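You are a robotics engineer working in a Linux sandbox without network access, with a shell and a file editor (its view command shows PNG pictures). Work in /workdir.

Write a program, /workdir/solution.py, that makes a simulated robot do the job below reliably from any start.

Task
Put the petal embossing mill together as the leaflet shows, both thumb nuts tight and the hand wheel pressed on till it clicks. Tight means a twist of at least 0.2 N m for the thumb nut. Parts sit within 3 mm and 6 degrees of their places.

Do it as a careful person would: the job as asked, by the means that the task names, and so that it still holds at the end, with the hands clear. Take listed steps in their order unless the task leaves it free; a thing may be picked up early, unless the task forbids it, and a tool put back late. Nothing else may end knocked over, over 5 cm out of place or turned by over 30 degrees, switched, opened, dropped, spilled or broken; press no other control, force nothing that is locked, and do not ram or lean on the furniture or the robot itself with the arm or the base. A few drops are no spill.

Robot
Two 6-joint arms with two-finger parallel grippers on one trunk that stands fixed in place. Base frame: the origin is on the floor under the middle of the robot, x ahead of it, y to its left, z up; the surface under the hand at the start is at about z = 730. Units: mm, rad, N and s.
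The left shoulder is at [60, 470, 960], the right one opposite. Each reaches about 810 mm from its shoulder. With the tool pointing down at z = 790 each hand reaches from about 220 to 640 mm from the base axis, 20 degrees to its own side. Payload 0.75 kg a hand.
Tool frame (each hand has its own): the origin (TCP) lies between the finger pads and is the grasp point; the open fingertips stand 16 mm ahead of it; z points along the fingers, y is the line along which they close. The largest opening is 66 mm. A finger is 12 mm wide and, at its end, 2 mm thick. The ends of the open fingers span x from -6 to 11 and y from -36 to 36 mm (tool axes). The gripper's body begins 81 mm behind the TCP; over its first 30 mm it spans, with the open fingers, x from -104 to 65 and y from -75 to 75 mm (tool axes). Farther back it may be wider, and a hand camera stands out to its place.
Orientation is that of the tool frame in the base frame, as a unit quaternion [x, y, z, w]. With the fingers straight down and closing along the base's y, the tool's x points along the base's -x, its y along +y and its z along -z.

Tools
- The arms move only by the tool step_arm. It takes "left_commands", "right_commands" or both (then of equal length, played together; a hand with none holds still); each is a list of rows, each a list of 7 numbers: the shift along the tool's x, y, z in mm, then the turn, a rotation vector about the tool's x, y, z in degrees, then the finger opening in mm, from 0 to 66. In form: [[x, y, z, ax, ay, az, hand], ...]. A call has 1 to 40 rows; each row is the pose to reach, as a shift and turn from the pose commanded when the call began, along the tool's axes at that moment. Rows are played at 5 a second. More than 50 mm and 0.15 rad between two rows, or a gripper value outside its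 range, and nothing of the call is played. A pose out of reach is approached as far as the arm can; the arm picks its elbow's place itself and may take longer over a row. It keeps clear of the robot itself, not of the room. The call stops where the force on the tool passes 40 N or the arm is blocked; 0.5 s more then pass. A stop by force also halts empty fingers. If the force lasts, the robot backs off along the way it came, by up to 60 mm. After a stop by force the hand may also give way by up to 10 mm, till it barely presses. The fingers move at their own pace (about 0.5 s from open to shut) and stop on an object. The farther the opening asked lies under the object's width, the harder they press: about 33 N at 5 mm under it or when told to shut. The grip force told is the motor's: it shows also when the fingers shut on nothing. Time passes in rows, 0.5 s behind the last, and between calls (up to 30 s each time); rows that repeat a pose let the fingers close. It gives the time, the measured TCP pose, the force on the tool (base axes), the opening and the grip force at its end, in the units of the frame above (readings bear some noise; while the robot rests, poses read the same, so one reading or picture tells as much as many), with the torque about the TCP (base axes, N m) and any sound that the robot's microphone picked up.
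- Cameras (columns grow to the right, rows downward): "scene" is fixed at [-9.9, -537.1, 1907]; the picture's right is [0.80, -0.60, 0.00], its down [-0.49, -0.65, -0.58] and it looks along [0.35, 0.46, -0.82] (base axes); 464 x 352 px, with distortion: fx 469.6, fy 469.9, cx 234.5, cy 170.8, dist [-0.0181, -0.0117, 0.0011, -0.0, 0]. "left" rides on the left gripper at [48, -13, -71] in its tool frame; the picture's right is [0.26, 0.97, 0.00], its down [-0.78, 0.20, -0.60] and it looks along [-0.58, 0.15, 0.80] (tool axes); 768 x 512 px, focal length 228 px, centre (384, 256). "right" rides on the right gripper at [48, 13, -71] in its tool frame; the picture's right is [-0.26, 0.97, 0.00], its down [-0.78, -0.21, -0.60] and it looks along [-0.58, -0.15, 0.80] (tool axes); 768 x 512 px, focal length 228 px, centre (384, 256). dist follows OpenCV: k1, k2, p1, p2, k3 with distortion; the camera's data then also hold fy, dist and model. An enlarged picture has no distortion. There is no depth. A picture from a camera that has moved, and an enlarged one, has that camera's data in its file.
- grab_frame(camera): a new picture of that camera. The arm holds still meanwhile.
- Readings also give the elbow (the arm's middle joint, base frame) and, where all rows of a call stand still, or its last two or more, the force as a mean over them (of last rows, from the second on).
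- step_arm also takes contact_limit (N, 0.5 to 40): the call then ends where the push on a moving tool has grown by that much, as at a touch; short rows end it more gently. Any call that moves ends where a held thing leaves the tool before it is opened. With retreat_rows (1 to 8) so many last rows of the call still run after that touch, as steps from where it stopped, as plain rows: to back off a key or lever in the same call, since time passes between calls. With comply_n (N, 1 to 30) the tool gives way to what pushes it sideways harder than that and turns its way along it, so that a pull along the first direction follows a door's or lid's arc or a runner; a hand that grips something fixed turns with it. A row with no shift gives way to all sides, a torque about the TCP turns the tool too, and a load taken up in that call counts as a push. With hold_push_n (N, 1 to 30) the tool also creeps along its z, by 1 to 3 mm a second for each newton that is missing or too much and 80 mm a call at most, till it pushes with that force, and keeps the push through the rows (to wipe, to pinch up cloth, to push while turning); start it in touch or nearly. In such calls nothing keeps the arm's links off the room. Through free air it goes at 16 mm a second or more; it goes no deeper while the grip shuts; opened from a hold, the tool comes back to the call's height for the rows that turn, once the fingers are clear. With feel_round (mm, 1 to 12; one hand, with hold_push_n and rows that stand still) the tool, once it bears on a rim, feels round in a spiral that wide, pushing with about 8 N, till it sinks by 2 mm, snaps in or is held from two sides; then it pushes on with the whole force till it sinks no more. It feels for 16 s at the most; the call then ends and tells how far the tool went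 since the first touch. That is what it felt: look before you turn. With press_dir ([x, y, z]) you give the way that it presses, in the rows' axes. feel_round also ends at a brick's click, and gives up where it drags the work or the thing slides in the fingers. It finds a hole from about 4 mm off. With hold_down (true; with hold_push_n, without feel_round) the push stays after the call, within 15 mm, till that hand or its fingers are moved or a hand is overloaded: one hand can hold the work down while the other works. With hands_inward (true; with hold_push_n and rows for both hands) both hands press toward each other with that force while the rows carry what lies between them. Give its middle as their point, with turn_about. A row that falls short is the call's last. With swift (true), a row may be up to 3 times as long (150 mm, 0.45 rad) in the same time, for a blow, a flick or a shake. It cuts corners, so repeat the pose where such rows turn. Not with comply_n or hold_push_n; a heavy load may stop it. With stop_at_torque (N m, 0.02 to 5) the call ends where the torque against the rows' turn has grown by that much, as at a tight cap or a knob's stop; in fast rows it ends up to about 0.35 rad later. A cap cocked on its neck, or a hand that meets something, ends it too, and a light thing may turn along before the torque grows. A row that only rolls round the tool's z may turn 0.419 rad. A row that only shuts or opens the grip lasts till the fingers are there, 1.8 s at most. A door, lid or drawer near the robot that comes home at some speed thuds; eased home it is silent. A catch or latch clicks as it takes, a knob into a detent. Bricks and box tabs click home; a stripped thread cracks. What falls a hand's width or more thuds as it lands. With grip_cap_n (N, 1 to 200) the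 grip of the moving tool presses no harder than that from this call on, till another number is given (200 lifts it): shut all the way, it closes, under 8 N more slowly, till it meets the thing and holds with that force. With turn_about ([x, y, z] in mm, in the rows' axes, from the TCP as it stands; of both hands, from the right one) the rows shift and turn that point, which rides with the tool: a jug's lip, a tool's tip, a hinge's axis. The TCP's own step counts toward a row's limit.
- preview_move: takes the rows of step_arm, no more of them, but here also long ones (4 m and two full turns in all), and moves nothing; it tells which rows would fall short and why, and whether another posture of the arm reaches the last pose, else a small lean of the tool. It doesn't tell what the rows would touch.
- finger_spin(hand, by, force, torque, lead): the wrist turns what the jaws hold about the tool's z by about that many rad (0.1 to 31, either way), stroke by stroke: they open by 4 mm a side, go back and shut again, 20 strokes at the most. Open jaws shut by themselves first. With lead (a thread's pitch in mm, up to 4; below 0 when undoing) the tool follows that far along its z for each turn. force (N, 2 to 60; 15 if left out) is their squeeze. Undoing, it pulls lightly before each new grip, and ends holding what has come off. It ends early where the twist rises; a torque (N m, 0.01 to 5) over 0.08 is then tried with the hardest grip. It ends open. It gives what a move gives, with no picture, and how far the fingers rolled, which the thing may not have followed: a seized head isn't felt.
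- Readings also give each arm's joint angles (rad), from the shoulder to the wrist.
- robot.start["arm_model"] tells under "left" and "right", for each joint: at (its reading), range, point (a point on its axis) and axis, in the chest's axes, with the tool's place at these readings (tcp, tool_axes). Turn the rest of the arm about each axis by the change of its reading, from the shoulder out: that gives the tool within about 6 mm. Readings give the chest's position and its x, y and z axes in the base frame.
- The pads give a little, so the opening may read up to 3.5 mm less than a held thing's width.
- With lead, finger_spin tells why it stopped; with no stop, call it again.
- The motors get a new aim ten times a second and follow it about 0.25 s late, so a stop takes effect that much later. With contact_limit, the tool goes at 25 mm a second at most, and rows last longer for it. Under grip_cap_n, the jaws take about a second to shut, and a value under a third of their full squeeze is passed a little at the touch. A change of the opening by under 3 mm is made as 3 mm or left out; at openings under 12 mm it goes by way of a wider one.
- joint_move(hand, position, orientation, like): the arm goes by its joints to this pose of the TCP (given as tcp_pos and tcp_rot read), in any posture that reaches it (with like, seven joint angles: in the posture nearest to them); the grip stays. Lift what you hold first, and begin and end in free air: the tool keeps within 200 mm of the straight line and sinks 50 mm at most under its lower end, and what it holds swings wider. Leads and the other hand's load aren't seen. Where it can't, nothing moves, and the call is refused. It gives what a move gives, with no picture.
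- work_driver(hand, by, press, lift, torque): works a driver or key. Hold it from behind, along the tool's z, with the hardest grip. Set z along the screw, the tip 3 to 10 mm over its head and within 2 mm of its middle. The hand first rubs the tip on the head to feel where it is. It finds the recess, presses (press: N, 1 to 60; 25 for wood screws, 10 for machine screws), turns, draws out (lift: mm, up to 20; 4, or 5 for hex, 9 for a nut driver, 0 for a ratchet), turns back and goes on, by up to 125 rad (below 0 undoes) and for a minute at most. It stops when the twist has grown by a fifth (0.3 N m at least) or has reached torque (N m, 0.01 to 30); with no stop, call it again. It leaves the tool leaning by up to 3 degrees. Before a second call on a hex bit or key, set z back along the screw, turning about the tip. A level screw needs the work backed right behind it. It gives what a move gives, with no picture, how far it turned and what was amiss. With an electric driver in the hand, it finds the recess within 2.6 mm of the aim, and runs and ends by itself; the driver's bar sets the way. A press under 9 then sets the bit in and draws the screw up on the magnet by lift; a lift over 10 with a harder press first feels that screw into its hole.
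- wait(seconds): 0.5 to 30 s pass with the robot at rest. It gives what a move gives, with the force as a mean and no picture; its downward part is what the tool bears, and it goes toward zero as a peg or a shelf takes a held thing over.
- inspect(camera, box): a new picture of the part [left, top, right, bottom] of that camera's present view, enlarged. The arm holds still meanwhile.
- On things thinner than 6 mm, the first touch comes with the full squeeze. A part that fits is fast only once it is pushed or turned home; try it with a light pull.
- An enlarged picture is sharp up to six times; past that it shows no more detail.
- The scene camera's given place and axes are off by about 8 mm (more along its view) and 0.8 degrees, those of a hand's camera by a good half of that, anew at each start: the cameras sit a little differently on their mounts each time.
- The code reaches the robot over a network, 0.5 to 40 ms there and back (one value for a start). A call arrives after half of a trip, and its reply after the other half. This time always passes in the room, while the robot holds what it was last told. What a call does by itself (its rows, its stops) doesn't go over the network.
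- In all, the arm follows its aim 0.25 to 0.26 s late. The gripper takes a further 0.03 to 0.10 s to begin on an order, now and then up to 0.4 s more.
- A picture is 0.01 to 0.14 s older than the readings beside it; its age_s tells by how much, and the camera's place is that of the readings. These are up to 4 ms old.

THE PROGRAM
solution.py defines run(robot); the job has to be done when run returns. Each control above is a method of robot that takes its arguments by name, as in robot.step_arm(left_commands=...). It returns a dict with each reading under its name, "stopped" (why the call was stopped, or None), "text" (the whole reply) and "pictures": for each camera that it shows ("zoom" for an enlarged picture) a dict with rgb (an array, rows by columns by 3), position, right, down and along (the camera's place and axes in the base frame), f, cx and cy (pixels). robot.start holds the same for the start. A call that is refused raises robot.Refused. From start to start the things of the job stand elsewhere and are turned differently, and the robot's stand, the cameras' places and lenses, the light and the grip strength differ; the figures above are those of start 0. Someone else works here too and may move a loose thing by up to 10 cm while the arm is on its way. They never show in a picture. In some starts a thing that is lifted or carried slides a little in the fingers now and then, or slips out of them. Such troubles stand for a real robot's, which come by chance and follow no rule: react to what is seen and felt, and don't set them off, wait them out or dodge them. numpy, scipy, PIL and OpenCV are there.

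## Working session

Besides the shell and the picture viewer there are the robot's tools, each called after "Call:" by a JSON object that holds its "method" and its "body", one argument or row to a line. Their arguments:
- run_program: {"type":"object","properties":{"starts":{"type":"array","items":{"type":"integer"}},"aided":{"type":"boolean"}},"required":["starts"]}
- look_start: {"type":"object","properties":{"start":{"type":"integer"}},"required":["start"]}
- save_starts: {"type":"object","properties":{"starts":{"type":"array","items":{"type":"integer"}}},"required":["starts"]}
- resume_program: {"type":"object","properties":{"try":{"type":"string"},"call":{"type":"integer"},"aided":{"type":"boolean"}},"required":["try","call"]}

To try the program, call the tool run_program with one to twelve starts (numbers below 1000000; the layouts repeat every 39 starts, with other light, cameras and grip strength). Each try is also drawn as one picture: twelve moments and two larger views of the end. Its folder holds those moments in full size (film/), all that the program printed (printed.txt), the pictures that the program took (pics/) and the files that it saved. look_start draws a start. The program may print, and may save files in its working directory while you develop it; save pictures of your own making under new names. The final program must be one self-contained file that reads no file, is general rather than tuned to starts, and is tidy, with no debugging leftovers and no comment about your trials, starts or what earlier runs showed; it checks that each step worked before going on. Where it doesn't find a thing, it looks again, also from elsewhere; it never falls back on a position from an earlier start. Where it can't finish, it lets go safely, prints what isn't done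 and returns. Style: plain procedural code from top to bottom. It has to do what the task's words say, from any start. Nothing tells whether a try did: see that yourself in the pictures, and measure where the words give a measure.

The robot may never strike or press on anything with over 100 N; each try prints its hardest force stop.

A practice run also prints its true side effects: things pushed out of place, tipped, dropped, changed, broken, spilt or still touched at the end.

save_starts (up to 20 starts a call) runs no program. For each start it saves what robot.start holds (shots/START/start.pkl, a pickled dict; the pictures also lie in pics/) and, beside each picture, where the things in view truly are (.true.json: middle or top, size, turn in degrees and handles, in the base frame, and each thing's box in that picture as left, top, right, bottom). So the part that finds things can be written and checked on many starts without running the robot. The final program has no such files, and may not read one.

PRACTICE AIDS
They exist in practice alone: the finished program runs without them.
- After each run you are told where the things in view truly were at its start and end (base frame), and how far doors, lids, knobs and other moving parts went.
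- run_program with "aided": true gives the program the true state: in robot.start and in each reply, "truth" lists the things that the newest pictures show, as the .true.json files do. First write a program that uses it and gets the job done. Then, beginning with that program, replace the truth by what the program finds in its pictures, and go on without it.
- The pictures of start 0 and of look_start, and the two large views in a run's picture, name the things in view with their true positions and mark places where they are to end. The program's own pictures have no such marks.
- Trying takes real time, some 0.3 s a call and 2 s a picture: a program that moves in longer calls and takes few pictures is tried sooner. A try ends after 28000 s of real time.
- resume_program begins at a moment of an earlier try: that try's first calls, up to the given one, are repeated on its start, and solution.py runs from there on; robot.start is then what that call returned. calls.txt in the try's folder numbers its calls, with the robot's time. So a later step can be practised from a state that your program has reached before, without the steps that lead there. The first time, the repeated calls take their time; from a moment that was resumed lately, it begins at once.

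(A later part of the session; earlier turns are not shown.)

```bash
cd /workdir; grep -n "^def " solution.py | sed -n 1,200p
```

```text
26:def unit(v):
30:def turn(v):
36:def rotvec(R):
40:def pose(R=np.eye(3), p=np.zeros(3)):
46:def shift(p):
50:def spin(v):
54:def inv(T):
59:def carry(T, points):
63:def nudge(T, d, centre):
69:def gap(A, B):
74:def between(A, B, s):
79:def arc(T, centre, angle):
84:def align(a, b):
90:def pointing(yaw, tilt=0.0, roll=0.0):
107:def shoulder(h):
111:def links(h, q):
124:def forward(h, q):
128:def lever_arms(h, q):
134:def backward(h, T):
146:def weight_torques(h, q, load=0.0):
158:def box(x0, x1, y0, y1, z0, z1):
162:def ring(r, z, n=32, x=0.0, y=0.0):
167:def lathe(profile, n=32, x=0.0, y=0.0):
171:def prism(outline, axis, a, b):
175:def along_y(points):
179:def distance(model, points):
184:def solid(pieces):
193:def shape(pieces, holes=(), step=1.5):
226:def frame_shape():
244:def block_shape(height, notch=None):
255:def roller_shape(radius, bevel, collar, long_end=None):
265:def nut_shape():
270:def wheel_shape():
275:def feed_shape():
280:def bridge_shape():
297:def finger_shape(opening, pieces=1):
301:def gripper(opening, body_pieces):
305:def surface(corners, step):
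314:def finger_slice(z0, z1):
323:def hand_skin(opening):
332:def turns_about(axis, n):
336:def grasps(model, pinches):
355:def resting(model, downs):
363:def kind(name, model, colours, same, downs, pinches, entry, gate, axis=0 * X, steady=1, way=-Z, lifted=0.0, mass=0.03,
378:def part_kinds():
420:def view(picture, camera):
426:def project(V, points):
431:def on_plane(V, pixels, z):
437:def hidden(model, T, eye, points, grow):
452:def visible(V, model, T, others, most=1200):
466:def traces(V, model, T, i):
475:def edges_across(V, pixels, normals, reach):
488:def belief(T, shifts, turns, axes=np.eye(3)):
494:def refine(views, model, T, prior, others, widths=(6, 4, 2.5, 1.5, 1.2)):
520:def edge_maps(V, scale):
532:def sweep(V, model, poses, reach, others, keep=3):
555:def silhouette(V, shapes, grow=0):
565:def chroma(rgb):
570:def board_tint(rgb, otherwise):
576:def colours(V):
593:def coverage(V, model, T, names, others):
612:def camera_pose(h, q, offsets):
616:def offsets_of(h, state=None):
621:def frame_pose(state=None):
626:def tool_pose(h, q=None):
631:def joints_for(h, T):
636:def in_reach(q):
640:def seated_shapes():
644:def loose_things():
648:def loose_shapes(skip=None):
652:def mill_shapes():
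656:def obstacles(skip=None):
660:def clearance(points, spare, shapes, far=25.0):
676:def hand_room(h, q, opening, shapes):
689:def free_room(h, q, opening, shapes):
707:def take_in(reply):
718:def lead(h, q, way):
725:def command(h, aim):
737:def anchor(h):
744:def has_slipped(arm):
749:def check_stop(h, reply):
762:def step(h, q, way, learn=0.0):
773:def drive(h, path, **options):
802:def path_length(h, q):
810:def follow(h, q, speed, **options):
819:def line(h, A, B, n=15):
827:def glide(h, T, speed=12, **options):
831:def arrive(h, T, way, within):
847:def advance(h, offset):
861:def bear(h, T, force, motion):
869:def set_fingers(h, opening, **options):
874:def route(h, goal):
904:def home(h):
908:def travel(h, goal, alone=True):
923:def place_view(V):
930:def hand_view(h, picture):
939:def look(h, centre=None, radius=0.0):
955:def middle_of(model, T):
959:def look_at(h, thing):
964:def find_mount(h, picture):
974:def calibrate(V, fit):
999:def doubt_frame():
1004:def covers(V, skip=None):
1011:def sight_frame(views, guesses=(), reach=25):
1032:def blobs(V, mask, z, areas):
1046:def find_frame(V):
1064:def strain(q):
1072:def on_mill(place):
1077:def viewpoint(h, target, away, tried=()):
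1099:def go_and_see(target, away, tried, hands=None):
1111:def see_again(thing):
1119:def floor_under(place):
1126:def likely_rest(kind, T):
1140:def fit_part(views, kind, T, prior, others, widths=(9, 6, 4, 2.5, 1.5, 1.2)):
1148:def best_match(V, kind, poses, reach, others, sd=(6, 8), keep=4):
1160:def settle(views, kind, T, others):
1167:def identify(V, kind, place, lenient):
1181:def find_again(thing, views):
1194:def note_holder(kind, T):
1205:def note_wood(V, unexplained):
1218:def missing(name):
1222:def forget(thing, T):
1228:def scan(V, lenient=False):
1263:def find_board(views):
1281:def search(names):
1295:def survey():
1316:def begin(robot):
1341:def subset(found, i):
1345:def options(kind, sites, rise, grasps=None, hands=HANDS, same=None):
1376:def crowding(found, rise, play, shapes, tightest=0.5):
1393:def cheapest(found, onward, rise, play, shapes, most=900, tightest=0.5):
1407:def least(index, values, size):
1413:def seat_options(kind, seat, grasps=None, hands=HANDS, tightest=0.5):
1421:def hanging(arm):
1428:def later_mill(kind, back):
1435:def free_sites(thing):
1458:def with_relays(thing, value):
1471:def best_pick(thing, T, value):
1476:def seat_value(kind, seat):
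1486:def rough_pick(thing):
1511:def plan_pick(thing, value):
1521:def late_pick(thing, T, others):
1528:def blades(plate, height):
1539:def shoves(thing, plate):
1559:def shove_options(kind, way, grasps, hands=HANDS):
1566:def shove_value(kind, ways):
1575:def present_grasp(h):
1580:def plan_relay(h, value):
1599:def plan_strokes(kind, seat):
1621:def holding():
1625:def let_go(h, play):
1635:def pick(thing, choice):
1691:def measure_grip(h, views):
1710:def held_fast(h):
1717:def put_down(h, value=None):
1733:def set_down(h, depth):
1739:def push(h, way, depth, lag=3.0, careful=0):
1748:def shove(h, thing, ways):
1768:def rake(thing):
1787:def clear_round(thing):
1799:def take(thing, value):
1818:def see_mill(h, seat, size):
1827:def share_in_view(h, q):
1835:def peek(h):
1851:def aim(h, seat):
1868:def bring(h, seat):
1884:def press_home(h, way):
1903:def clicked():
1907:def short_of(h, T, way):
1911:def coax(h, T, way, short, firm):
1927:def work_in(h, T, way, short):
1942:def insert(h, seat):
1969:def check_seat(h, thing, seat):
1994:def back_out(h):
2006:def recover(trouble):
2021:def choose(name, seat):
2030:def put_in(name, seat):
2053:def see_nut(h, thing):
2066:def stroke(h, centre, angle, **options):
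2081:def tighten(thing, seat):
2117:def make_room():
2135:def mount(name, seat):
2152:def clear_hands():
2167:def run(robot):
```

```bash
cd /workdir; sed -n 1815,2180p solution.py; python3 - <<'E'
from PIL import Image, ImageDraw
import glob,os
fs=sorted([f for f in glob.glob('runs/047_start394/pics/*.png')],key=lambda f:int(os.path.basename(f).split('_')[0]))
fs=[f for f in fs if 303<=int(os.path.basename(f).split('_')[0])<=420]
print([os.path.basename(f) for f in fs])
W,H=400,280
n=len(fs[:24])
im=Image.new('RGB',(W*4,H*((n+3)//4)))
d=ImageDraw.Draw(im)
for i,f in enumerate(fs[:24]):
    a=Image.open(f).convert('RGB'); a.thumbnail((W,H)); im.paste(a,((i%4)*W,(i//4)*H)); d.text(((i%4)*W+3,(i//4)*H+3),os.path.basename(f),fill=(255,255,0))
im.save('/tmp/m394.png')
E
```

```text
# ---------------------------------------------------------------- fitting parts in

def see_mill(h, seat, size):
    """Look at a seat, close up and whole. Gives the views and the frame's pose in them."""
    views = [look(h, seat, size), look(h)]
    F = sight_frame(views[::-1])
    if F is None and find_frame(views[1]):
        F = sight_frame([place_view(V) for V in views[::-1]])
    return views, F


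def share_in_view(h, q):
    """How much of the frame the held part would leave in view in a posture."""
    arm = W.arms[h]
    V = place_view(Record(hand=h, q=q, f=arm.focal, c=np.array([384, 256]), size=np.array([768, 512]),
                          gripper=gripper(arm.opening, 1)))
    return len(visible(V, W.frame, frame_pose(), covers(V) + seated_shapes(), 9999)) / len(W.frame.at)


def peek(h):
    """Step aside to see the frame past the held part, and come back."""
    arm, here = W.arms[h], tool_pose(h)
    shifts = np.vstack([ring(r, z, 8) for r, z in ((50, 10), (90, 25))])
    turns = np.vstack([ring(0.3, z, 4) for z in (-0.5, 0, 0.5)])
    q = joints_for(h, pose(turn(turns) @ here[:3, :3], here[:3, 3] + shifts[:, None]).reshape(-1, 4, 4))
    q = q[(strain(q) < 2) & (np.abs(q - arm.q).max(1) < 1.2)]
    q = q[free_room(h, q, arm.opening, obstacles() + W.leaflet) > 12]
    worth = np.array([share_in_view(h, p) for p in q]) - 0.02 * strain(q) - 0.02 * np.abs(q - arm.q).sum(1)
    for i in np.argsort(-worth)[:12:4]:
        travel(h, q[i])
        if see_mill(h, frame_pose()[:3, 3] + 80 * Z, 100)[1] is not None:
            return travel(h, joints_for(h, here))
    raise Trouble('the frame is not to be seen')


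def aim(h, seat):
    """The tool pose that has the held part in its seat, by new pictures, and whether they show the frame well."""
    arm = W.arms[h]
    model = arm.held.kind.model
    here, there = middle_of(model, tool_pose(h) @ arm.grip), middle_of(model, frame_pose() @ seat)
    views, F = see_mill(h, 0.7 * here + 0.3 * there, 1.3 * model.radius + 0.4 * np.linalg.norm(here - there) + 8)
    seen = F is not None
    if not seen:
        prior = belief(frame_pose(), 0.4, 0.15)
        F = refine(views, W.frame, prior.T, prior, covers(views[0]) + seated_shapes(), (3, 2, 1.2)).T
    measure_grip(h, views)
    T = F @ seat @ inv(arm.grip)
    if not held_fast(h) or np.linalg.norm(gap(tool_pose(h), T)[3:]) > 15 * DEG:
        raise Trouble(f'the {arm.held.kind.name} has shifted in the fingers')
    return T, seen


def bring(h, seat):
    """Carry the held part before its seat. Gives the seat as this grasp meets it, or None if the grasp does not suit.

    A grasp gets three goes. The more often the part has been laid down, the less room is asked for the hand.
    """
    arm, kind = W.arms[h], W.arms[h].held.kind
    found = seat_options(kind, seat, present_grasp(h), [h], 0.5 - min(W.relays, 6) / 2)
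    arm.goes += 1
    if not len(found.cost) or not held_fast(h) or arm.goes > 3:
        return None
    rise = -(kind.entry + 20) * frame_pose()[:3, :3] @ kind.way
    choice = subset(found, np.argmin(found.cost + crowding(found, rise, 7, loose_shapes(), -50)))
    travel(h, joints_for(h, shift(rise) @ choice.T))
    return seat @ kind.same[choice.same]


def press_home(h, way):
    """Push the held part along way, harder and harder, until it clicks. Gives whether it did.

    Shoulder and elbow are left to their friction, which bears the push and would else swamp the force reading.
    """
    arm = W.arms[h]
    light, levers = arm.q + lead(h, arm.q, 0.7 * arm.way), lever_arms(h, arm.q)
    round_waist = unit(levers[:, 0])
    for force in range(4, 46, 3):
        if clicked():
            break
        check_stop(h, command(h, light + SOFTNESS * [1, 0, 0.17, 1, 1, 1] * (levers.T @ way) * force / 1000))
        if -arm.force @ round_waist / (way @ round_waist) > FIRMEST_PUSH:
            break
    anchor(h)
    doubt_frame()
    return clicked()


def clicked():
    return 'snap' in W.heard or 'click' in W.heard


def short_of(h, T, way):
    return gap(tool_pose(h), T)[:3] @ way


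def coax(h, T, way, short, firm):
    """Bear on a part that is held up on its way to T and urge it to every side in turn.

    Gives T, if firm moved to where the part has found its guide, or None if it stays stuck.
    """
    enough, found = max(short_of(h, T, way) - 3, short), None
    for k in range(12 if short_of(h, T, way) > short + 2 else 4):
        side = (k > 0) * (1.2 + 0.15 * k) * turn(2.4 * k * way) @ unit(np.cross(way, X))
        bear(h, shift(side - short_of(h, T, way) * way) @ T, (5 if firm else 3.5) * way + firm * side, way + side / 2)
        if short_of(h, T, way) < enough:
            T = found = shift(0.7 * firm * np.cross(way, np.cross(gap(T, tool_pose(h))[:3], way))) @ T
            break
    bear(h, shift(-short_of(h, T, way) * way) @ T, 0 * way, way)
    return found


def work_in(h, T, way, short):
    """Take the tool along way until it is at most so short of T, or stuck. A level way is gone more gently."""
    firm = way[2] < -0.5
    for count in range(12):
        depth = short_of(h, T, way) + 3
        if firm:
            push(h, way, depth, careful=2 * (count == 0))
        else:
            push(h, way, depth - short, 2.0, int((depth - short) / SHORT_STAGE))
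        if short_of(h, T, way) >= short:
            T = coax(h, T, way, short, firm)
        if T is None or short_of(h, T, way) < short:
            break


def insert(h, seat):
    """Guide the held part into its seat."""
    kind, W.heard = W.arms[h].held.kind, ''
    T, seen = aim(h, seat)
    if not seen:
        peek(h)
        T = aim(h, seat)[0]
    way = frame_pose()[:3, :3] @ kind.way
    outside = shift(-(kind.entry + 15) * way) @ T
    try:
        arrive(h, shift(-(kind.entry + 6) * way) @ T, way, 1.2)
        if kind.entry > kind.gate + 5:
            glide(h, shift(-(kind.gate + 4) * way) @ T, 7)
        for _ in range(2):
            T = aim(h, seat)[0]
            arrive(h, shift(-kind.gate * way) @ T, way, 0.55)
            work_in(h, T, way, 1.5 + kind.snap)
            left = short_of(h, aim(h, seat)[0], way)
            if left < 2.5 + kind.snap and (not kind.snap or press_home(h, way)):
                return
            glide(h, shift(-(kind.gate + 2 - left) * way) @ tool_pose(h), 5)
        raise Trouble(f'the {kind.name} does not go in')
    except Trouble:
        glide(h, shift(short_of(h, outside, way) * way) @ tool_pose(h), 6)
        raise


def check_seat(h, thing, seat):
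    """See whether a part just let go lies in its seat. In doubt, look once more from elsewhere, and all round the seat."""
    kind = thing.kind
    for again in (False, True):
        if again:
            h = go_and_see(middle_of(kind.model, thing.T), 190, [(h, W.arms[h].q)], [h, W.arms[h].other])
        views, F = see_mill(h, middle_of(kind.model, thing.T), 1.3 * kind.model.radius + 15)
        T = (frame_pose() if F is None else F) @ seat
        others, centre = covers(views[0], thing) + mill_shapes(), middle_of(kind.model, T)
        starts = [T] + sweep(views[0], kind.model, [T], 6, others, 2)
        fits = [fit_part(views, kind, U, belief(U, 2.5, 3), others) for U in starts]
        if again and max(f.score for f in fits) < 0.55:
            tilts = np.vstack([ring(a * DEG, 0, 8) for a in (0.1, 20, 40)])
            askew = [nudge(T, np.r_[0, 0, z, tilt], centre) for tilt in tilts for z in (-12, 8)]
            more = [fit_part(views, kind, U, belief(U, 6, 8), others) for U in sweep(views[0], kind.model, askew, 25, others, 8)]
            fits += [f for f in more if f.score > 0.6]
        fit = max(fits, key=lambda f: f.evidence + 0.1 * abs(f.evidence) * (f is fits[0]))
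        miss = gap(T @ shift(kind.model.centre), fit.T @ shift(kind.model.centre))
        miss[3:] -= T[:3, :3] @ kind.axis * (miss[3:] @ T[:3, :3] @ kind.axis)
        thing.T = fit.T
        if fit.score > 0.4 and np.linalg.norm(miss[:3]) < 3 + kind.snap / 2 and np.linalg.norm(miss[3:]) < 6 * DEG:
            return True
    return False


def back_out(h):
    """Move a hand that is caught a little way, so that it and its part rub against as little as may be."""
    arm, here, shapes = W.arms[h], tool_pose(h), obstacles()
    if free_room(h, arm.q[None], arm.opening, shapes)[0] < 1:
        skin = np.vstack([hand_skin(arm.opening)[0]] + ([carry(arm.grip, arm.held.kind.model.skin)] if arm.held else []))
        shifts = np.vstack([ring(30, 0, 12), ring(21, 21, 8), [30 * Z]])
        points = carry(here, skin) + shifts[:, None, None] * np.array([0.2, 0.5, 1])[:, None, None]
        room = clearance(points.reshape(-1, 1, 3), 0, shapes, 3.0).reshape(len(shifts), -1).mean(1)
        goals = shift(shifts) @ here
        glide(h, goals[np.argmax(room + in_reach(joints_for(h, goals)))], 5)


def recover(trouble):
    """After a trouble: a hand that has lost its part opens, and the part is to be looked for. A hand that is caught backs out."""
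    print(f'Trying again, as {trouble}.')
    doubt_frame()
    for h, arm in W.arms.items():
        arm.trim = np.clip(arm.trim, -0.3 * DEG, 0.3 * DEG)
        if arm.held and take_in(W.robot.wait(seconds=0.5)) and has_slipped(arm):
            forget(arm.held, tool_pose(h) @ arm.grip)
            arm.held, arm.fingers = None, WIDE_OPEN
        try:
            back_out(h)
        except Trouble:
            continue


def choose(name, seat):
    """The loose part of this kind that is stuck in the seat, else the one that lies most to the seat's side."""
    search([name])
    loose = [t for t in W.things if t.kind.name == name and t.seat is None]
    if not loose:
        raise Trouble(f'no {name} is to be found')
    return max(loose, key=lambda t: (np.linalg.norm(gap(frame_pose() @ seat, t.T)[:3]) < 45, t.T[1, 3] * seat[1, 3]))


def put_in(name, seat):
    """One go at bringing a part to its seat. Gives the part, or None if it was only laid down for a better grasp."""
    value = seat_value(W.kinds[name], seat)
    h = holding() or take(choose(name, seat), value)
    if h is None:
        return None
    if W.arms[h].held.kind.name != name:
        return put_down(h)
    thing, as_held = W.arms[h].held, bring(h, seat)
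    if as_held is None:
        return put_down(h, value)
    insert(h, as_held)
    let_go(h, 7)
    if not check_seat(h, thing, as_held):
        raise Trouble(f'the {name} does not sit right')
    return thing


# ---------------------------------------------------------------- screwing a nut down

TWIST, SLIP_TWIST, MOST_TURNS, SHORT_STROKE = 0.33, 0.28, 10.5, -45 * DEG


def see_nut(h, thing):
    """Where the nut sits on its stud, as this hand's camera sees it."""
    V = look_at(h, thing)
    others, upright = covers(V, thing) + mill_shapes(), shift(thing.T[:3, 3])
    fit = fit_part([V], thing.kind, upright, belief(upright, 3, 0.5), others, (14, 9, 6, 4, 2.5, 1.5, 1.2))
    if fit.score < 0.5:
        fit = best_match(V, thing.kind, [upright], 12, others)
    if fit.score < 0.45:
        raise Trouble('the thumb nut is not to be seen on its stud')
    thing.T = fit.T
    return fit.T[:3, 3]


def stroke(h, centre, angle, **options):
    """Grip the nut and turn it, bearing down a little. Gives how far it went and whether it resisted."""
    arm = W.arms[h]
    set_fingers(h, 0)
    if abs(arm.opening - arm.width + 1.5) > 3:
        raise Trouble('the fingers missed the thumb nut')
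    start = tool_pose(h)
    poses = arc(start, centre, angle)
    poses[:, 2, 3] -= np.minimum(0.5 * np.arange(len(poses)), 1.5)
    reply = drive(h, joints_for(h, poses[1:]), **options)
    done = rotvec(inv(poses[len(poses) // 2]) @ tool_pose(h)) @ start[2, :3] + angle * (len(poses) // 2) / (len(poses) - 1)
    twist = np.dot(reply[h + '_wrist_torque'], tool_pose(h)[:3, 2]) / tool_pose(h)[2, 2]
    return done, twist > SLIP_TWIST or bool(reply['stopped'])


def tighten(thing, seat):
    """Screw a nut down stroke by stroke until it sits on the bridge and resists.

    Once it has resisted, the strokes are short, since a long one on a tight nut can drag the mill along.
    The joints' friction can end a stroke early, so a last one goes on regardless, until the pads slide round the nut.
    """
    h, hold, angle = plan_strokes(thing.kind, seat)
    arm, tight = W.arms[h], False
    resisted = thing.resisted = [True] if any(thing.resisted) else []
    arm.width, arm.fingers = thing.kind.widths[0], thing.kind.widths[0] + 13
    travel(h, joints_for(h, shift(thing.T[:3, 3]) @ hold @ shift(-BACK_OFF * Z)))
    glide(h, shift(see_nut(h, thing)) @ hold @ shift(-12 * Z), 8)
    try:
        while not tight and -angle * len(resisted) < 2 * np.pi * MOST_TURNS:
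            centre = see_nut(h, thing)
            if np.linalg.norm(gap(tool_pose(h), shift(centre) @ hold)[:3]) > 2:
                arrive(h, shift(centre) @ hold, hold[:3, 2], 1.2)
            if sum(resisted[-4:]) == 2:
                stroke(h, centre, SHORT_STROKE)
                tight = True
            else:
                done, hard = stroke(h, centre, SHORT_STROKE if any(resisted[-3:]) else angle, stop_at_torque=TWIST)
                resisted.append(hard)
                set_fingers(h, arm.width + 13)
                drive(h, joints_for(h, arc(shift(centre) @ hold, centre, done)[::-1]))
    finally:
        doubt_frame()
        let_go(h, 13)
    lowered = shift((BRIDGE_TOP - THREAD_TOP) * Z) @ seat
    if not tight or not check_seat(h, thing, lowered):
        raise Trouble('the thumb nut does not come tight')
    return lowered


# ---------------------------------------------------------------- the job

def make_room():
    """Before the mill grows, bring the parts that it would hem in out into the open, the easiest first."""
    for _ in range(ATTEMPTS):
        try:
            if holding():
                put_down(holding())
            hemmed_in = [t for t in W.things if not t.kind.lifted and late_pick(t, t.T, []) is None]
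            if not hemmed_in:
                break
            thing = min(hemmed_in, key=lambda t: (rough_pick(t) or Record(cost=np.inf)).cost)
            value, W.relays = seat_value(thing.kind, shift(dict(SEATS)[thing.kind.name])), 0
            h = take(thing, value)
            if h:
                put_down(h, value)
        except Trouble as trouble:
            recover(trouble)


def mount(name, seat):
    """Put one part in its seat, trying again after a trouble."""
    thing, troubles, W.relays = None, 0, 0
    for _ in range(3 * ATTEMPTS):
        try:
            thing = thing or put_in(name, seat)
            if thing:
                thing.seat = tighten(thing, seat) if name == 'thumb nut' else seat
                return
        except Trouble as trouble:
            troubles += 1
            if troubles == ATTEMPTS:
                raise
            recover(trouble)
    raise Trouble(f'no grasp brings the {name} to its place')


def clear_hands():
    """Lay down what is still held, at worst on the spot, and take both hands away from the work."""
    for h in sorted(SIDE, key=lambda h: W.arms[h].held is None):
        for attempt in range(6):
            try:
                if W.arms[h].held and attempt < 2:
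                    put_down(h)
                if W.arms[h].held:
                    set_down(h, 250 if attempt < 4 else 1)
                travel(h, home(h), alone=False)
                break
            except Trouble as trouble:
                recover(trouble)


def run(robot):
    done = 0
    begin(robot)
    try:
        survey()
        make_room()
        for name, place in SEATS:
            mount(name, shift(place))
            done += 1
        print('The mill is put together.')
    except Trouble as trouble:
        print(f'Stopped, as {trouble}. Not done: {", ".join(name for name, _ in SEATS[done:])}.')
    finally:
        clear_hands()
['304_zoom.png', '306_zoom.png', '307_left.png', '310_zoom.png', '311_left.png', '333_zoom.png', '334_left.png', '337_zoom.png', '338_left.png', '341_zoom.png', '342_left.png', '345_zoom.png', '347_zoom.png', '356_zoom.png', '359_right.png', '360_zoom.png', '374_zoom.png', '376_zoom.png', '395_zoom.png', '397_zoom.png', '398_left.png', '401_zoom.png', '402_left.png', '413_zoom.png', '414_left.png', '417_zoom.png', '418_left.png', '420_zoom.png']
```

View /tmp/m394.png

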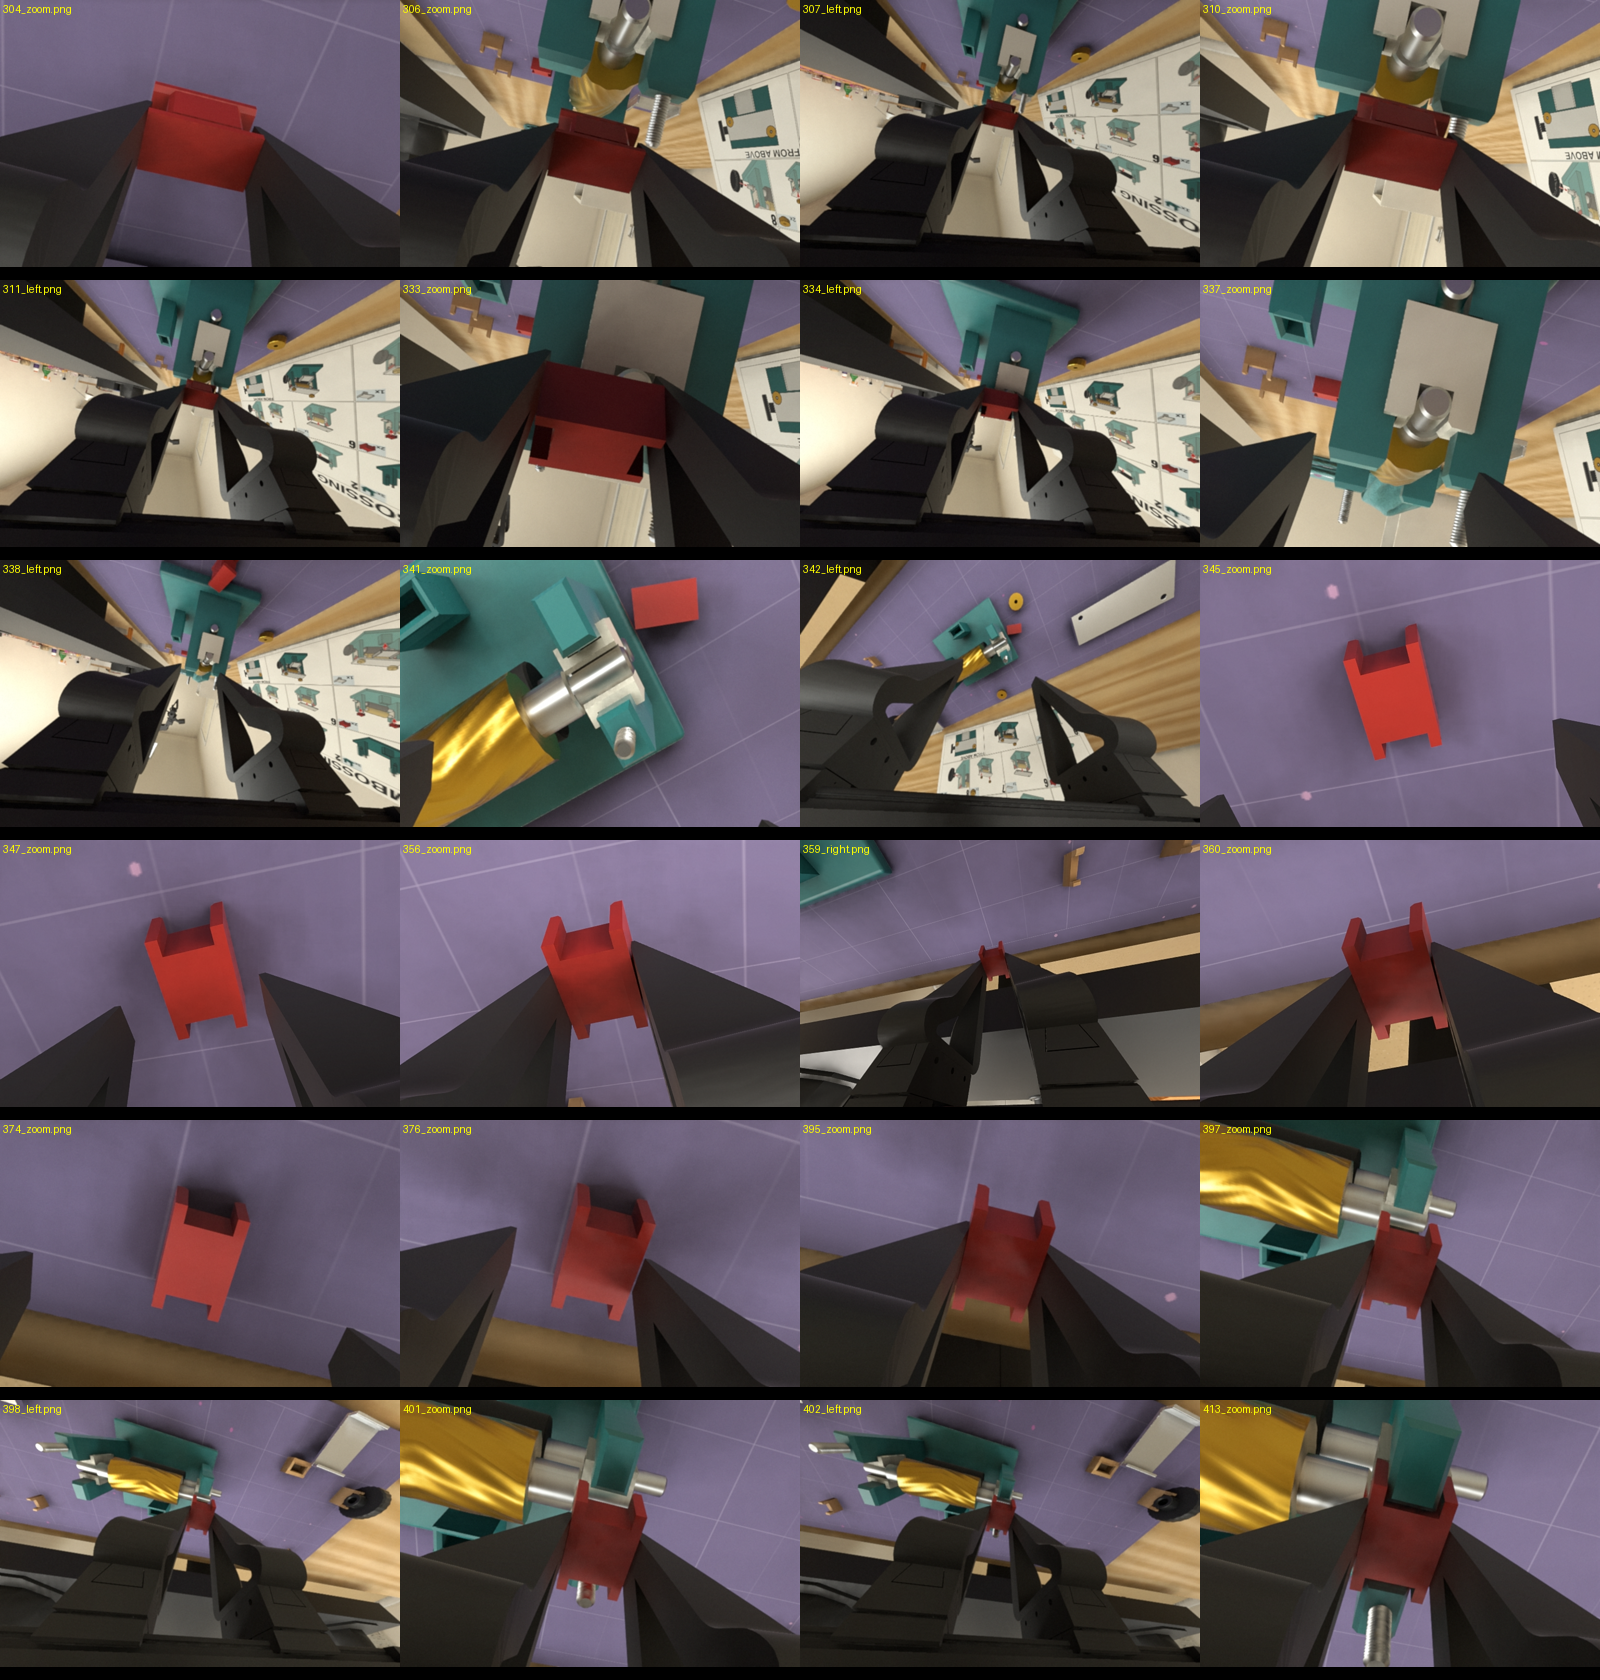

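```bash
cd /workdir; nproc; sed -n 416,610p solution.py; sed -n 1136,1160p solution.py; sed -n 360,416p solution.py
```

```text
2


# ---------------------------------------------------------------- fitting shapes to pictures

def view(picture, camera):
    smooth = cv2.GaussianBlur(np.sqrt(picture['rgb'].astype(np.float32) + 8) * 16, (0, 0), 0.8)
    return Record(rgb=picture['rgb'], smooth=smooth, size=np.array(smooth.shape[1::-1]), f=picture['f'],
                  c=np.array([picture['cx'], picture['cy']]) - 0.5, camera=camera, eye=camera[:3, 3], maps={})


def project(V, points):
    x = (points - V.eye) @ V.camera[:3, :3]
    return V.f * x[:, :2] / np.maximum(x[:, 2:], 1) + V.c, x


def on_plane(V, pixels, z):
    """Where the rays through pixels meet a level plane."""
    rays = np.c_[(np.reshape(pixels, (-1, 2)) - V.c) / V.f, np.ones(np.size(pixels) // 2)] @ V.camera[:3, :3].T
    return V.eye + rays * (z - V.eye[2]) / np.minimum(rays[:, 2:], -1e-3)


def hidden(model, T, eye, points, grow):
    """Which points a shape hides from the eye."""
    eye, points = carry(inv(T), [eye])[0], carry(inv(T), points)
    rays = unit(points - eye)
    near = np.flatnonzero(np.linalg.norm(np.cross(rays, model.centre - eye), axis=1) < model.radius + 3)
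    normals, offsets = model.planes[:, :3], model.planes[:, 3] - grow
    a, b = points[near] @ normals.T + offsets, normals @ eye + offsets
    t = a / (a - b + 1e-9)
    enter = np.maximum.reduceat(np.where(a > 0, np.where(b > 0, 2, t), 0), model.first, axis=1)
    leave = np.minimum.reduceat(np.where((b > 0) & (a <= 0), t, 1), model.first, axis=1)
    result = np.zeros(len(points), bool)
    result[near] = (enter < leave).any(1)
    return result


def visible(V, model, T, others, most=1200):
    """The edge samples of a shape that should show in a view. others lists the (shape, pose) that may hide them."""
    to_eye = carry(inv(T), [V.eye])[0] - model.at
    a, b = (to_eye * model.n1).sum(1), (to_eye * model.n2).sum(1)
    points = carry(T, model.at)
    pixels, x = project(V, points)
    i = np.flatnonzero(np.where(model.shallow, a * b < 0, np.maximum(a, b) > 0) & (x[:, 2] > 15)
                       & (pixels > 3).all(1) & (pixels < V.size - 4).all(1))
    i = i[::len(i) // most + 1]
    for other, U, grow in [(model, T, -0.05)] + [(m, U, 0.7) for m, U in others]:
        i = i[~hidden(other, U, V.eye, points[i], grow)]
    return i


def traces(V, model, T, i):
    """Edge samples in space and in the picture, with their normals and lengths there."""
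    points = carry(T, model.at[i])
    pixels, x = project(V, points)
    along = project(V, points + 0.1 * model.tangent[i] @ T[:3, :3].T)[0] - pixels
    length = np.linalg.norm(along, axis=1) + 1e-9
    return points, x, pixels, along[:, ::-1] * [-1, 1] / length[:, None], 10 * length * model.length[i]


def edges_across(V, pixels, normals, reach):
    """Offsets and strengths of the picture's edges along each normal."""
    s = np.arange(-reach - 1, reach + 2)
    grids = [(pixels + k * normals[:, ::-1] * [1, -1])[:, None] + s[:, None] * normals[:, None] for k in (-1.5, 0, 1.5)]
    profile = sum(cv2.remap(V.smooth, g.astype(np.float32), None, cv2.INTER_LINEAR, borderMode=cv2.BORDER_REPLICATE)
                  for g in grids) / 3
    slope = np.linalg.norm(profile[:, 2:] - profile[:, :-2], axis=2) / 2
    before, here, after = slope[:, :-2], slope[:, 1:-1], slope[:, 2:]
    peak = (here >= before) & (here > after)
    where = s[2:-2] + np.where(peak, 0.5 * (before - after) / np.minimum(before - 2 * here + after, -1e-6), 0)
    return where, peak * here ** 2 / (here ** 2 + 16) * np.clip(here - 1, 0, 1)


def belief(T, shifts, turns, axes=np.eye(3)):
    """A pose with its uncertainty: mm and degrees along the given axes."""
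    weights = [axes * np.broadcast_to(sd, 3) ** -2.0 @ axes.T for sd in (np.array(shifts, float), np.array(turns) * DEG)]
    return Record(T=T, weight=np.block([[weights[0], np.zeros((3, 3))], [np.zeros((3, 3)), weights[1]]]))


def refine(views, model, T, prior, others, widths=(6, 4, 2.5, 1.5, 1.2)):
    """Pull a shape's edges onto those of the pictures. The score is the share of edges found;
    the evidence also grows with their number.
    """
    for width in widths:
        centre, rows = carry(T, [model.centre])[0], []
        for V in views:
            i = visible(V, model, T, others)
            if len(i) > 5:
                points, x, pixels, n, length = traces(V, model, T, i)
                g = (V.f / x[:, 2:] * np.c_[n, -(n * x[:, :2]).sum(1) / x[:, 2]]) @ V.camera[:3, :3].T
                rows.append((np.c_[g, np.cross(points - centre, g)], length, *edges_across(V, pixels, n, int(3 * width + 2))))
        if not rows:
            return Record(T=T, score=0.0, evidence=0.0, weight=prior.weight)
        J, length, where, strength = map(np.concatenate, zip(*rows))
        drift, d = gap(prior.T @ shift(model.centre), T @ shift(model.centre)), np.zeros(6)
        for _ in range(6):
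            match = strength * np.exp(-(where - (J @ d)[:, None]) ** 2 / (2 * width ** 2))
            total = match.sum(1)
            k = np.minimum(length, 8) / 8 * total / (total + 0.15) * 0.3 / width ** 2
            weight = J.T @ (k[:, None] * J) + prior.weight
            d = np.linalg.solve(weight, J.T @ (k * (match * where).sum(1) / (total + 1e-9)) - prior.weight @ drift)
        T = nudge(T, d, centre)
    return Record(T=T, score=match.max(1) @ length / length.sum(), evidence=(match.max(1) - 0.4) @ length, weight=weight)


def edge_maps(V, scale):
    """Edge strength for twelve directions, in a reduced picture."""
    if scale not in V.maps:
        small = cv2.resize(V.smooth, None, fx=1 / scale, fy=1 / scale, interpolation=cv2.INTER_AREA)
        gx, gy = cv2.Sobel(small, -1, 1, 0) / 8, cv2.Sobel(small, -1, 0, 1) / 8
        xx, yy, xy = (gx * gx).sum(2), (gy * gy).sum(2), (gx * gy).sum(2)
        angle, strength = np.arctan2(2 * xy, xx - yy), (xx + yy) / (xx + yy + 25)
        maps = [strength * np.maximum(np.cos(angle - k * np.pi / 6), 0) ** 2 for k in range(12)]
        V.maps[scale] = np.array([np.pad(cv2.GaussianBlur(m, (0, 0), 0.9), 1) for m in maps], np.float32)
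    return V.maps[scale]


def sweep(V, model, poses, reach, others, keep=3):
    """Slide each pose over the picture by up to reach mm; gives the poses that match best."""
    found, scale = [], None
    for T in poses:
        i = visible(V, model, T, others, 350)
        if len(i) < 12:
            continue
        _, x, pixels, n, length = traces(V, model, T, i)
        middle = x.mean(0)
        scale = scale or int(np.clip(round(max(reach, 6) * V.f / middle[2] / 11), 1, 8))
        maps, steps = edge_maps(V, scale), min(int(reach * V.f / middle[2] / scale) + 1, 20)
        s = np.arange(-steps, steps + 1)
        j = np.searchsorted(np.cumsum(length), np.linspace(0, length.sum(), 150, endpoint=False))
        direction = np.round(np.arctan2(n[j, 1], n[j, 0]) * 12 / np.pi).astype(int) % 12
        u, v = np.round((pixels[j] + 0.5) / scale + 0.5).astype(int).T[:, :, None, None]
        votes = maps[direction[:, None, None], np.clip(v + s[:, None], 0, maps.shape[1] - 1),
                     np.clip(u + s, 0, maps.shape[2] - 1)].mean(0)
        for row, column in np.argwhere((votes == cv2.dilate(votes, np.ones((5, 5)))) & (votes > 0.88 * votes.max()))[:3]:
            ray = unit(middle / middle[2] + np.array([s[column], s[row], 0]) * scale / V.f)
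            found.append((votes[row, column], shift(V.camera[:3, :3] @ (ray * np.linalg.norm(middle) - middle)) @ T))
    return [T for _, T in sorted(found, key=lambda f: -f[0])[:keep]]


def silhouette(V, shapes, grow=0):
    mask = np.zeros(V.size[::-1], np.uint8)
    for model, T in shapes:
        for P in model.pieces:
            pixels, x = project(V, carry(T, P))
            if (x[:, 2] > 1).sum() > 2 and x[:, 2].min() > -25:
                cv2.fillConvexPoly(mask, cv2.convexHull(np.clip(pixels, -9000, 9000).round().astype(np.int32)), 1)
    return (cv2.dilate(mask, np.ones((2 * grow + 1,) * 2)) if grow else mask) > 0


def chroma(rgb):
    light = np.log(cv2.GaussianBlur(rgb.astype(np.float32), (0, 0), 0.8) + 6)
    return np.dstack([light[..., 0] - light[..., 1], light[..., 2] - light[..., 1], light.max(2)])


def board_tint(rgb, otherwise):
    tint = chroma(rgb)[::3, ::3]
    purple = (tint[..., 1] > 0.08) & (np.abs(tint[..., 0] - 0.15) < 0.25) & (tint[..., 2] > 4)
    return np.median(tint[purple], 0) if purple.mean() > 0.03 else otherwise


def colours(V):
    """Masks of the colours that matter, judged against the purple of the board."""
    if 'colours' not in V.maps:
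        red, blue, light = np.moveaxis(chroma(V.rgb) - board_tint(V.rgb, V.tint), 2, 0)
        grey = (red + 0.2 * blue < -0.075) & (red > -0.3) & (blue < -0.16) & (blue > -0.55)
        gold = (red < 0.45) & ((blue < -1.02) | ((blue < -0.7) & (red < 0)))
        n, glare = cv2.connectedComponents(cv2.dilate((V.rgb.min(2) > 225).astype(np.uint8), np.ones((5, 5))))
        on_gold = np.bincount(glare[gold], minlength=n) > 2 * np.sqrt(np.bincount(glare.ravel(), minlength=n))
        gold |= (glare > 0) & on_gold[glare]
        V.maps['colours'] = dict(
            teal=red < -0.35, red=(red > 0.45) & (blue > -0.9), gold=gold, pale=grey & (light > -0.45),
            dark=(light < -0.5) & (np.abs(red + 0.05) < 0.2) & (blue > -0.5) & (grey | (light < -0.8)),
            wood=(blue < -0.42) & (red > 0.03) & (red < 0.45) & ~gold,
            board=(blue > -0.13) & (np.abs(red) < 0.15) & (light > -0.8))
    return V.maps['colours']


def coverage(V, model, T, names, others):
    """How much of a shape's outline has its colours, how much of a rim round it has them too, and how much is in view."""
    whole = silhouette(V, [(model, T)])
    depth = np.linalg.norm(carry(T, [model.centre])[0] - V.eye)
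    probes = carry(T, model.centre + 0.9 * (model.skin[::len(model.skin) // 40 + 1] - model.centre))
    clear = ~silhouette(V, [(m, U) for m, U in others if hidden(m, U, V.eye, probes, 0).any()], 2)
    mask = np.any([colours(V)[n] for n in names], 0)
    rim = cv2.dilate(whole.astype(np.uint8), np.ones((2 * int(3 * V.f / depth) + 3,) * 2)).astype(bool) & ~whole & clear
    inside = whole & clear
    return mask[inside].sum() / (inside.sum() + 1), mask[rim].sum() / (rim.sum() + 1), inside.sum() / (whole.sum() + 1)


# ---------------------------------------------------------------- what the robot knows

W = Record()
TABLE_Z, BOARD_THICKNESS, WIDE_OPEN = 730.0, 9.0, 66.0
STAND = solid([box(-300, 182, -640, 640, 780, 836)] + [lathe([(85, 836), (70, 1000)], 8, 60, 470 * s) for s in (1, -1)])

        return belief(level, [10, 10, 4], [2, 2, 20])
    return belief(shift(-height * Z) @ level, [10, 10, 1.5], [1, 1, 20])


def fit_part(views, kind, T, prior, others, widths=(9, 6, 4, 2.5, 1.5, 1.2)):
    """Refine a part's pose. A round part is kept from turning about its own axis."""
    axis = np.r_[0, 0, 0, T[:3, :3] @ kind.axis]
    fit = refine(views, kind.model, T, Record(T=prior.T, weight=prior.weight + 1e7 * np.outer(axis, axis)), others, widths)
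    fit.score /= kind.crisp
    return fit


def best_match(V, kind, poses, reach, others, sd=(6, 8), keep=4):
    """The best fit of a part that starts from any of the poses, judged by its edges and its colour."""
    best = Record(quality=0.0, score=0.0, in_view=0.0, T=poses[0])
    for T in sweep(V, kind.model, poses, reach, others, keep):
        fit = fit_part([V], kind, T, belief(T, *sd), others, (9, 6, 4, 2.5, 1.5))
        inside, rim, in_view = coverage(V, kind.model, fit.T, kind.colours, others)
        fit.quality = fit.score * min(1, inside / 0.7) * (1 - max(0, rim - 0.25)) * min(1, in_view / 0.45)
        fit.in_view = in_view
        best = max(best, fit, key=lambda f: f.quality)
    return best


def settle(views, kind, T, others):
    return np.array([shift(-carry(T, [model.centre])[0] * [1, 1, 0]) @ T for T in poses])


def kind(name, model, colours, same, downs, pinches, entry, gate, axis=0 * X, steady=1, way=-Z, lifted=0.0, mass=0.03,
         twin=None, crisp=1.0, snap=0.0):
    """What is known of a part: its looks, the turns that leave it the same, how it lies and how it is held.

    It goes into its seat along way: entry mm before the seat it is still clear of the mill, and from gate mm
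    on it must be in line. A round part has an axis. So many of its rests are steady enough to lay it down in.
    On its holder it lies lifted mm high. Turned end over end about the point twin, it looks almost the same.
    crisp tells how well its edges show. Its last snap mm go only under a firm push.
    """
    G, widths, costs = grasps(model, pinches)
    return Record(name=name, model=model, colours=colours, same=same, rests=resting(model, downs), grasps=G, widths=widths,
                  costs=costs, entry=entry, gate=gate, axis=axis, steady=steady, way=way, lifted=lifted, mass=mass, crisp=crisp,
                  snap=snap, twins=[] if twin is None else [nudge(np.eye(4), np.r_[0, 0, 0, np.pi * X], np.array(twin))])


def part_kinds():
    half = turns_about(Z, 2)
    round_y = turns_about(Y, 24)
    roller_pinches = [([0, y, 0], X, 33.2, abs(y) / 12) for y in (0, -12, 12)]
    sides = [-Z, Y, X, Z]
    kinds = [
        kind('rubber roller', roller_shape(16.7, 1, 55, 92), ('dark', 'pale'), round_y, [-Z], roller_pinches, 66, 17, Y,
             lifted=7, mass=0.15, twin=[0, 0, 0]),
        kind('bearing block', block_shape(33, 22.4), ('pale',), half, sides,
             [([0, 0, 16], Y, 19.1, 0), ([0, 0, 17], X, 28.2, 0.6)]
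             + [pinch for s in (1, -1) for pinch in (([0, 7.5 * s, 23], X, 28.2, 0.8), ([0, 7 * s, 16.5], Z, 33, 1.5))],
             50, 53, steady=3, twin=[0, 0, 16.5]),
        kind('brass roller', roller_shape(16.4, 0.3, 51.7), ('gold', 'pale'), np.concatenate([round_y, half[1] @ round_y]),
             [-Z], roller_pinches, 30, 15, Y, lifted=7, mass=0.3),
        kind('pressure block', block_shape(16), ('red',), half, sides,
             [([0, 0, 11.5], Y, 19.1, 0), ([0, 0, 8], Y, 19.1, 0.8), ([0, 0, 8], Z, 16, 1)]
             + [([0, y, 9], X, 28.2, 1.2) for y in (-7.5, 7.5)], 17, 20, steady=3, twin=[0, 0, 8]),
        kind('bridge plate', bridge_shape(), ('pale',), half, [-Z],
             [([0, y, z], X, 56, (y / 18) ** 2 + cost) for y in (0, -15, 15, -32, 32)
              for z, cost in ((4.5, 0), (7.5, 2), (9.3, 5))], 19, 23, lifted=10, mass=0.15),
        kind('thumb nut', nut_shape(), ('gold',), turns_about(Z, 24), [-Z, Z, X], [([0, 0, 10.5], Y, 26.4, 0)], 6, 9, Z,
             steady=3, mass=0.05, twin=[0, 0, 10], crisp=0.8),
        kind('hand wheel', wheel_shape(), ('dark',), round_y, [-Y, -Z, Y - 0.9 * Z],
             [([0, -23.6, 0], X, 54.4, 0)], 17, 20, Y, way=Y, lifted=7, mass=0.08, crisp=0.78, snap=3.5),
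        kind('feed table', feed_shape(), ('pale',), half, [-Z, X - 0.7 * Z, Y - 0.7 * Z, Z],
             [([x, 0, 37.5], Y, 58, abs(x) / 20) for x in (0, -10)] + [([0, 0, 34.5], X, 50, 0.8)]
             + [([16, y, 44.6], Y, 2.3, np.inf) for y in (-27.9, 27.9)], 20, 24, mass=0.08)]
    return {k.name: k for k in kinds}


SEATS = [('rubber roller', [0, 0, 57.9]),
         ('bearing block', [0, CHEEK_Y, 66.4]), ('bearing block', [0, -CHEEK_Y, 66.4]),
         ('brass roller', [0, 0, 93.8]),
         ('pressure block', [0, CHEEK_Y, 99.4]), ('pressure block', [0, -CHEEK_Y, 99.4]),
         ('bridge plate', [0, 0, CHEEK_TOP]),
         ('thumb nut', [STUD_X, CHEEK_Y, THREAD_TOP]), ('thumb nut', [-STUD_X, -CHEEK_Y, THREAD_TOP]),
         ('hand wheel', [0, -76, 58.8]),
         ('feed table', [-56.2, 0, 40.0])]
```

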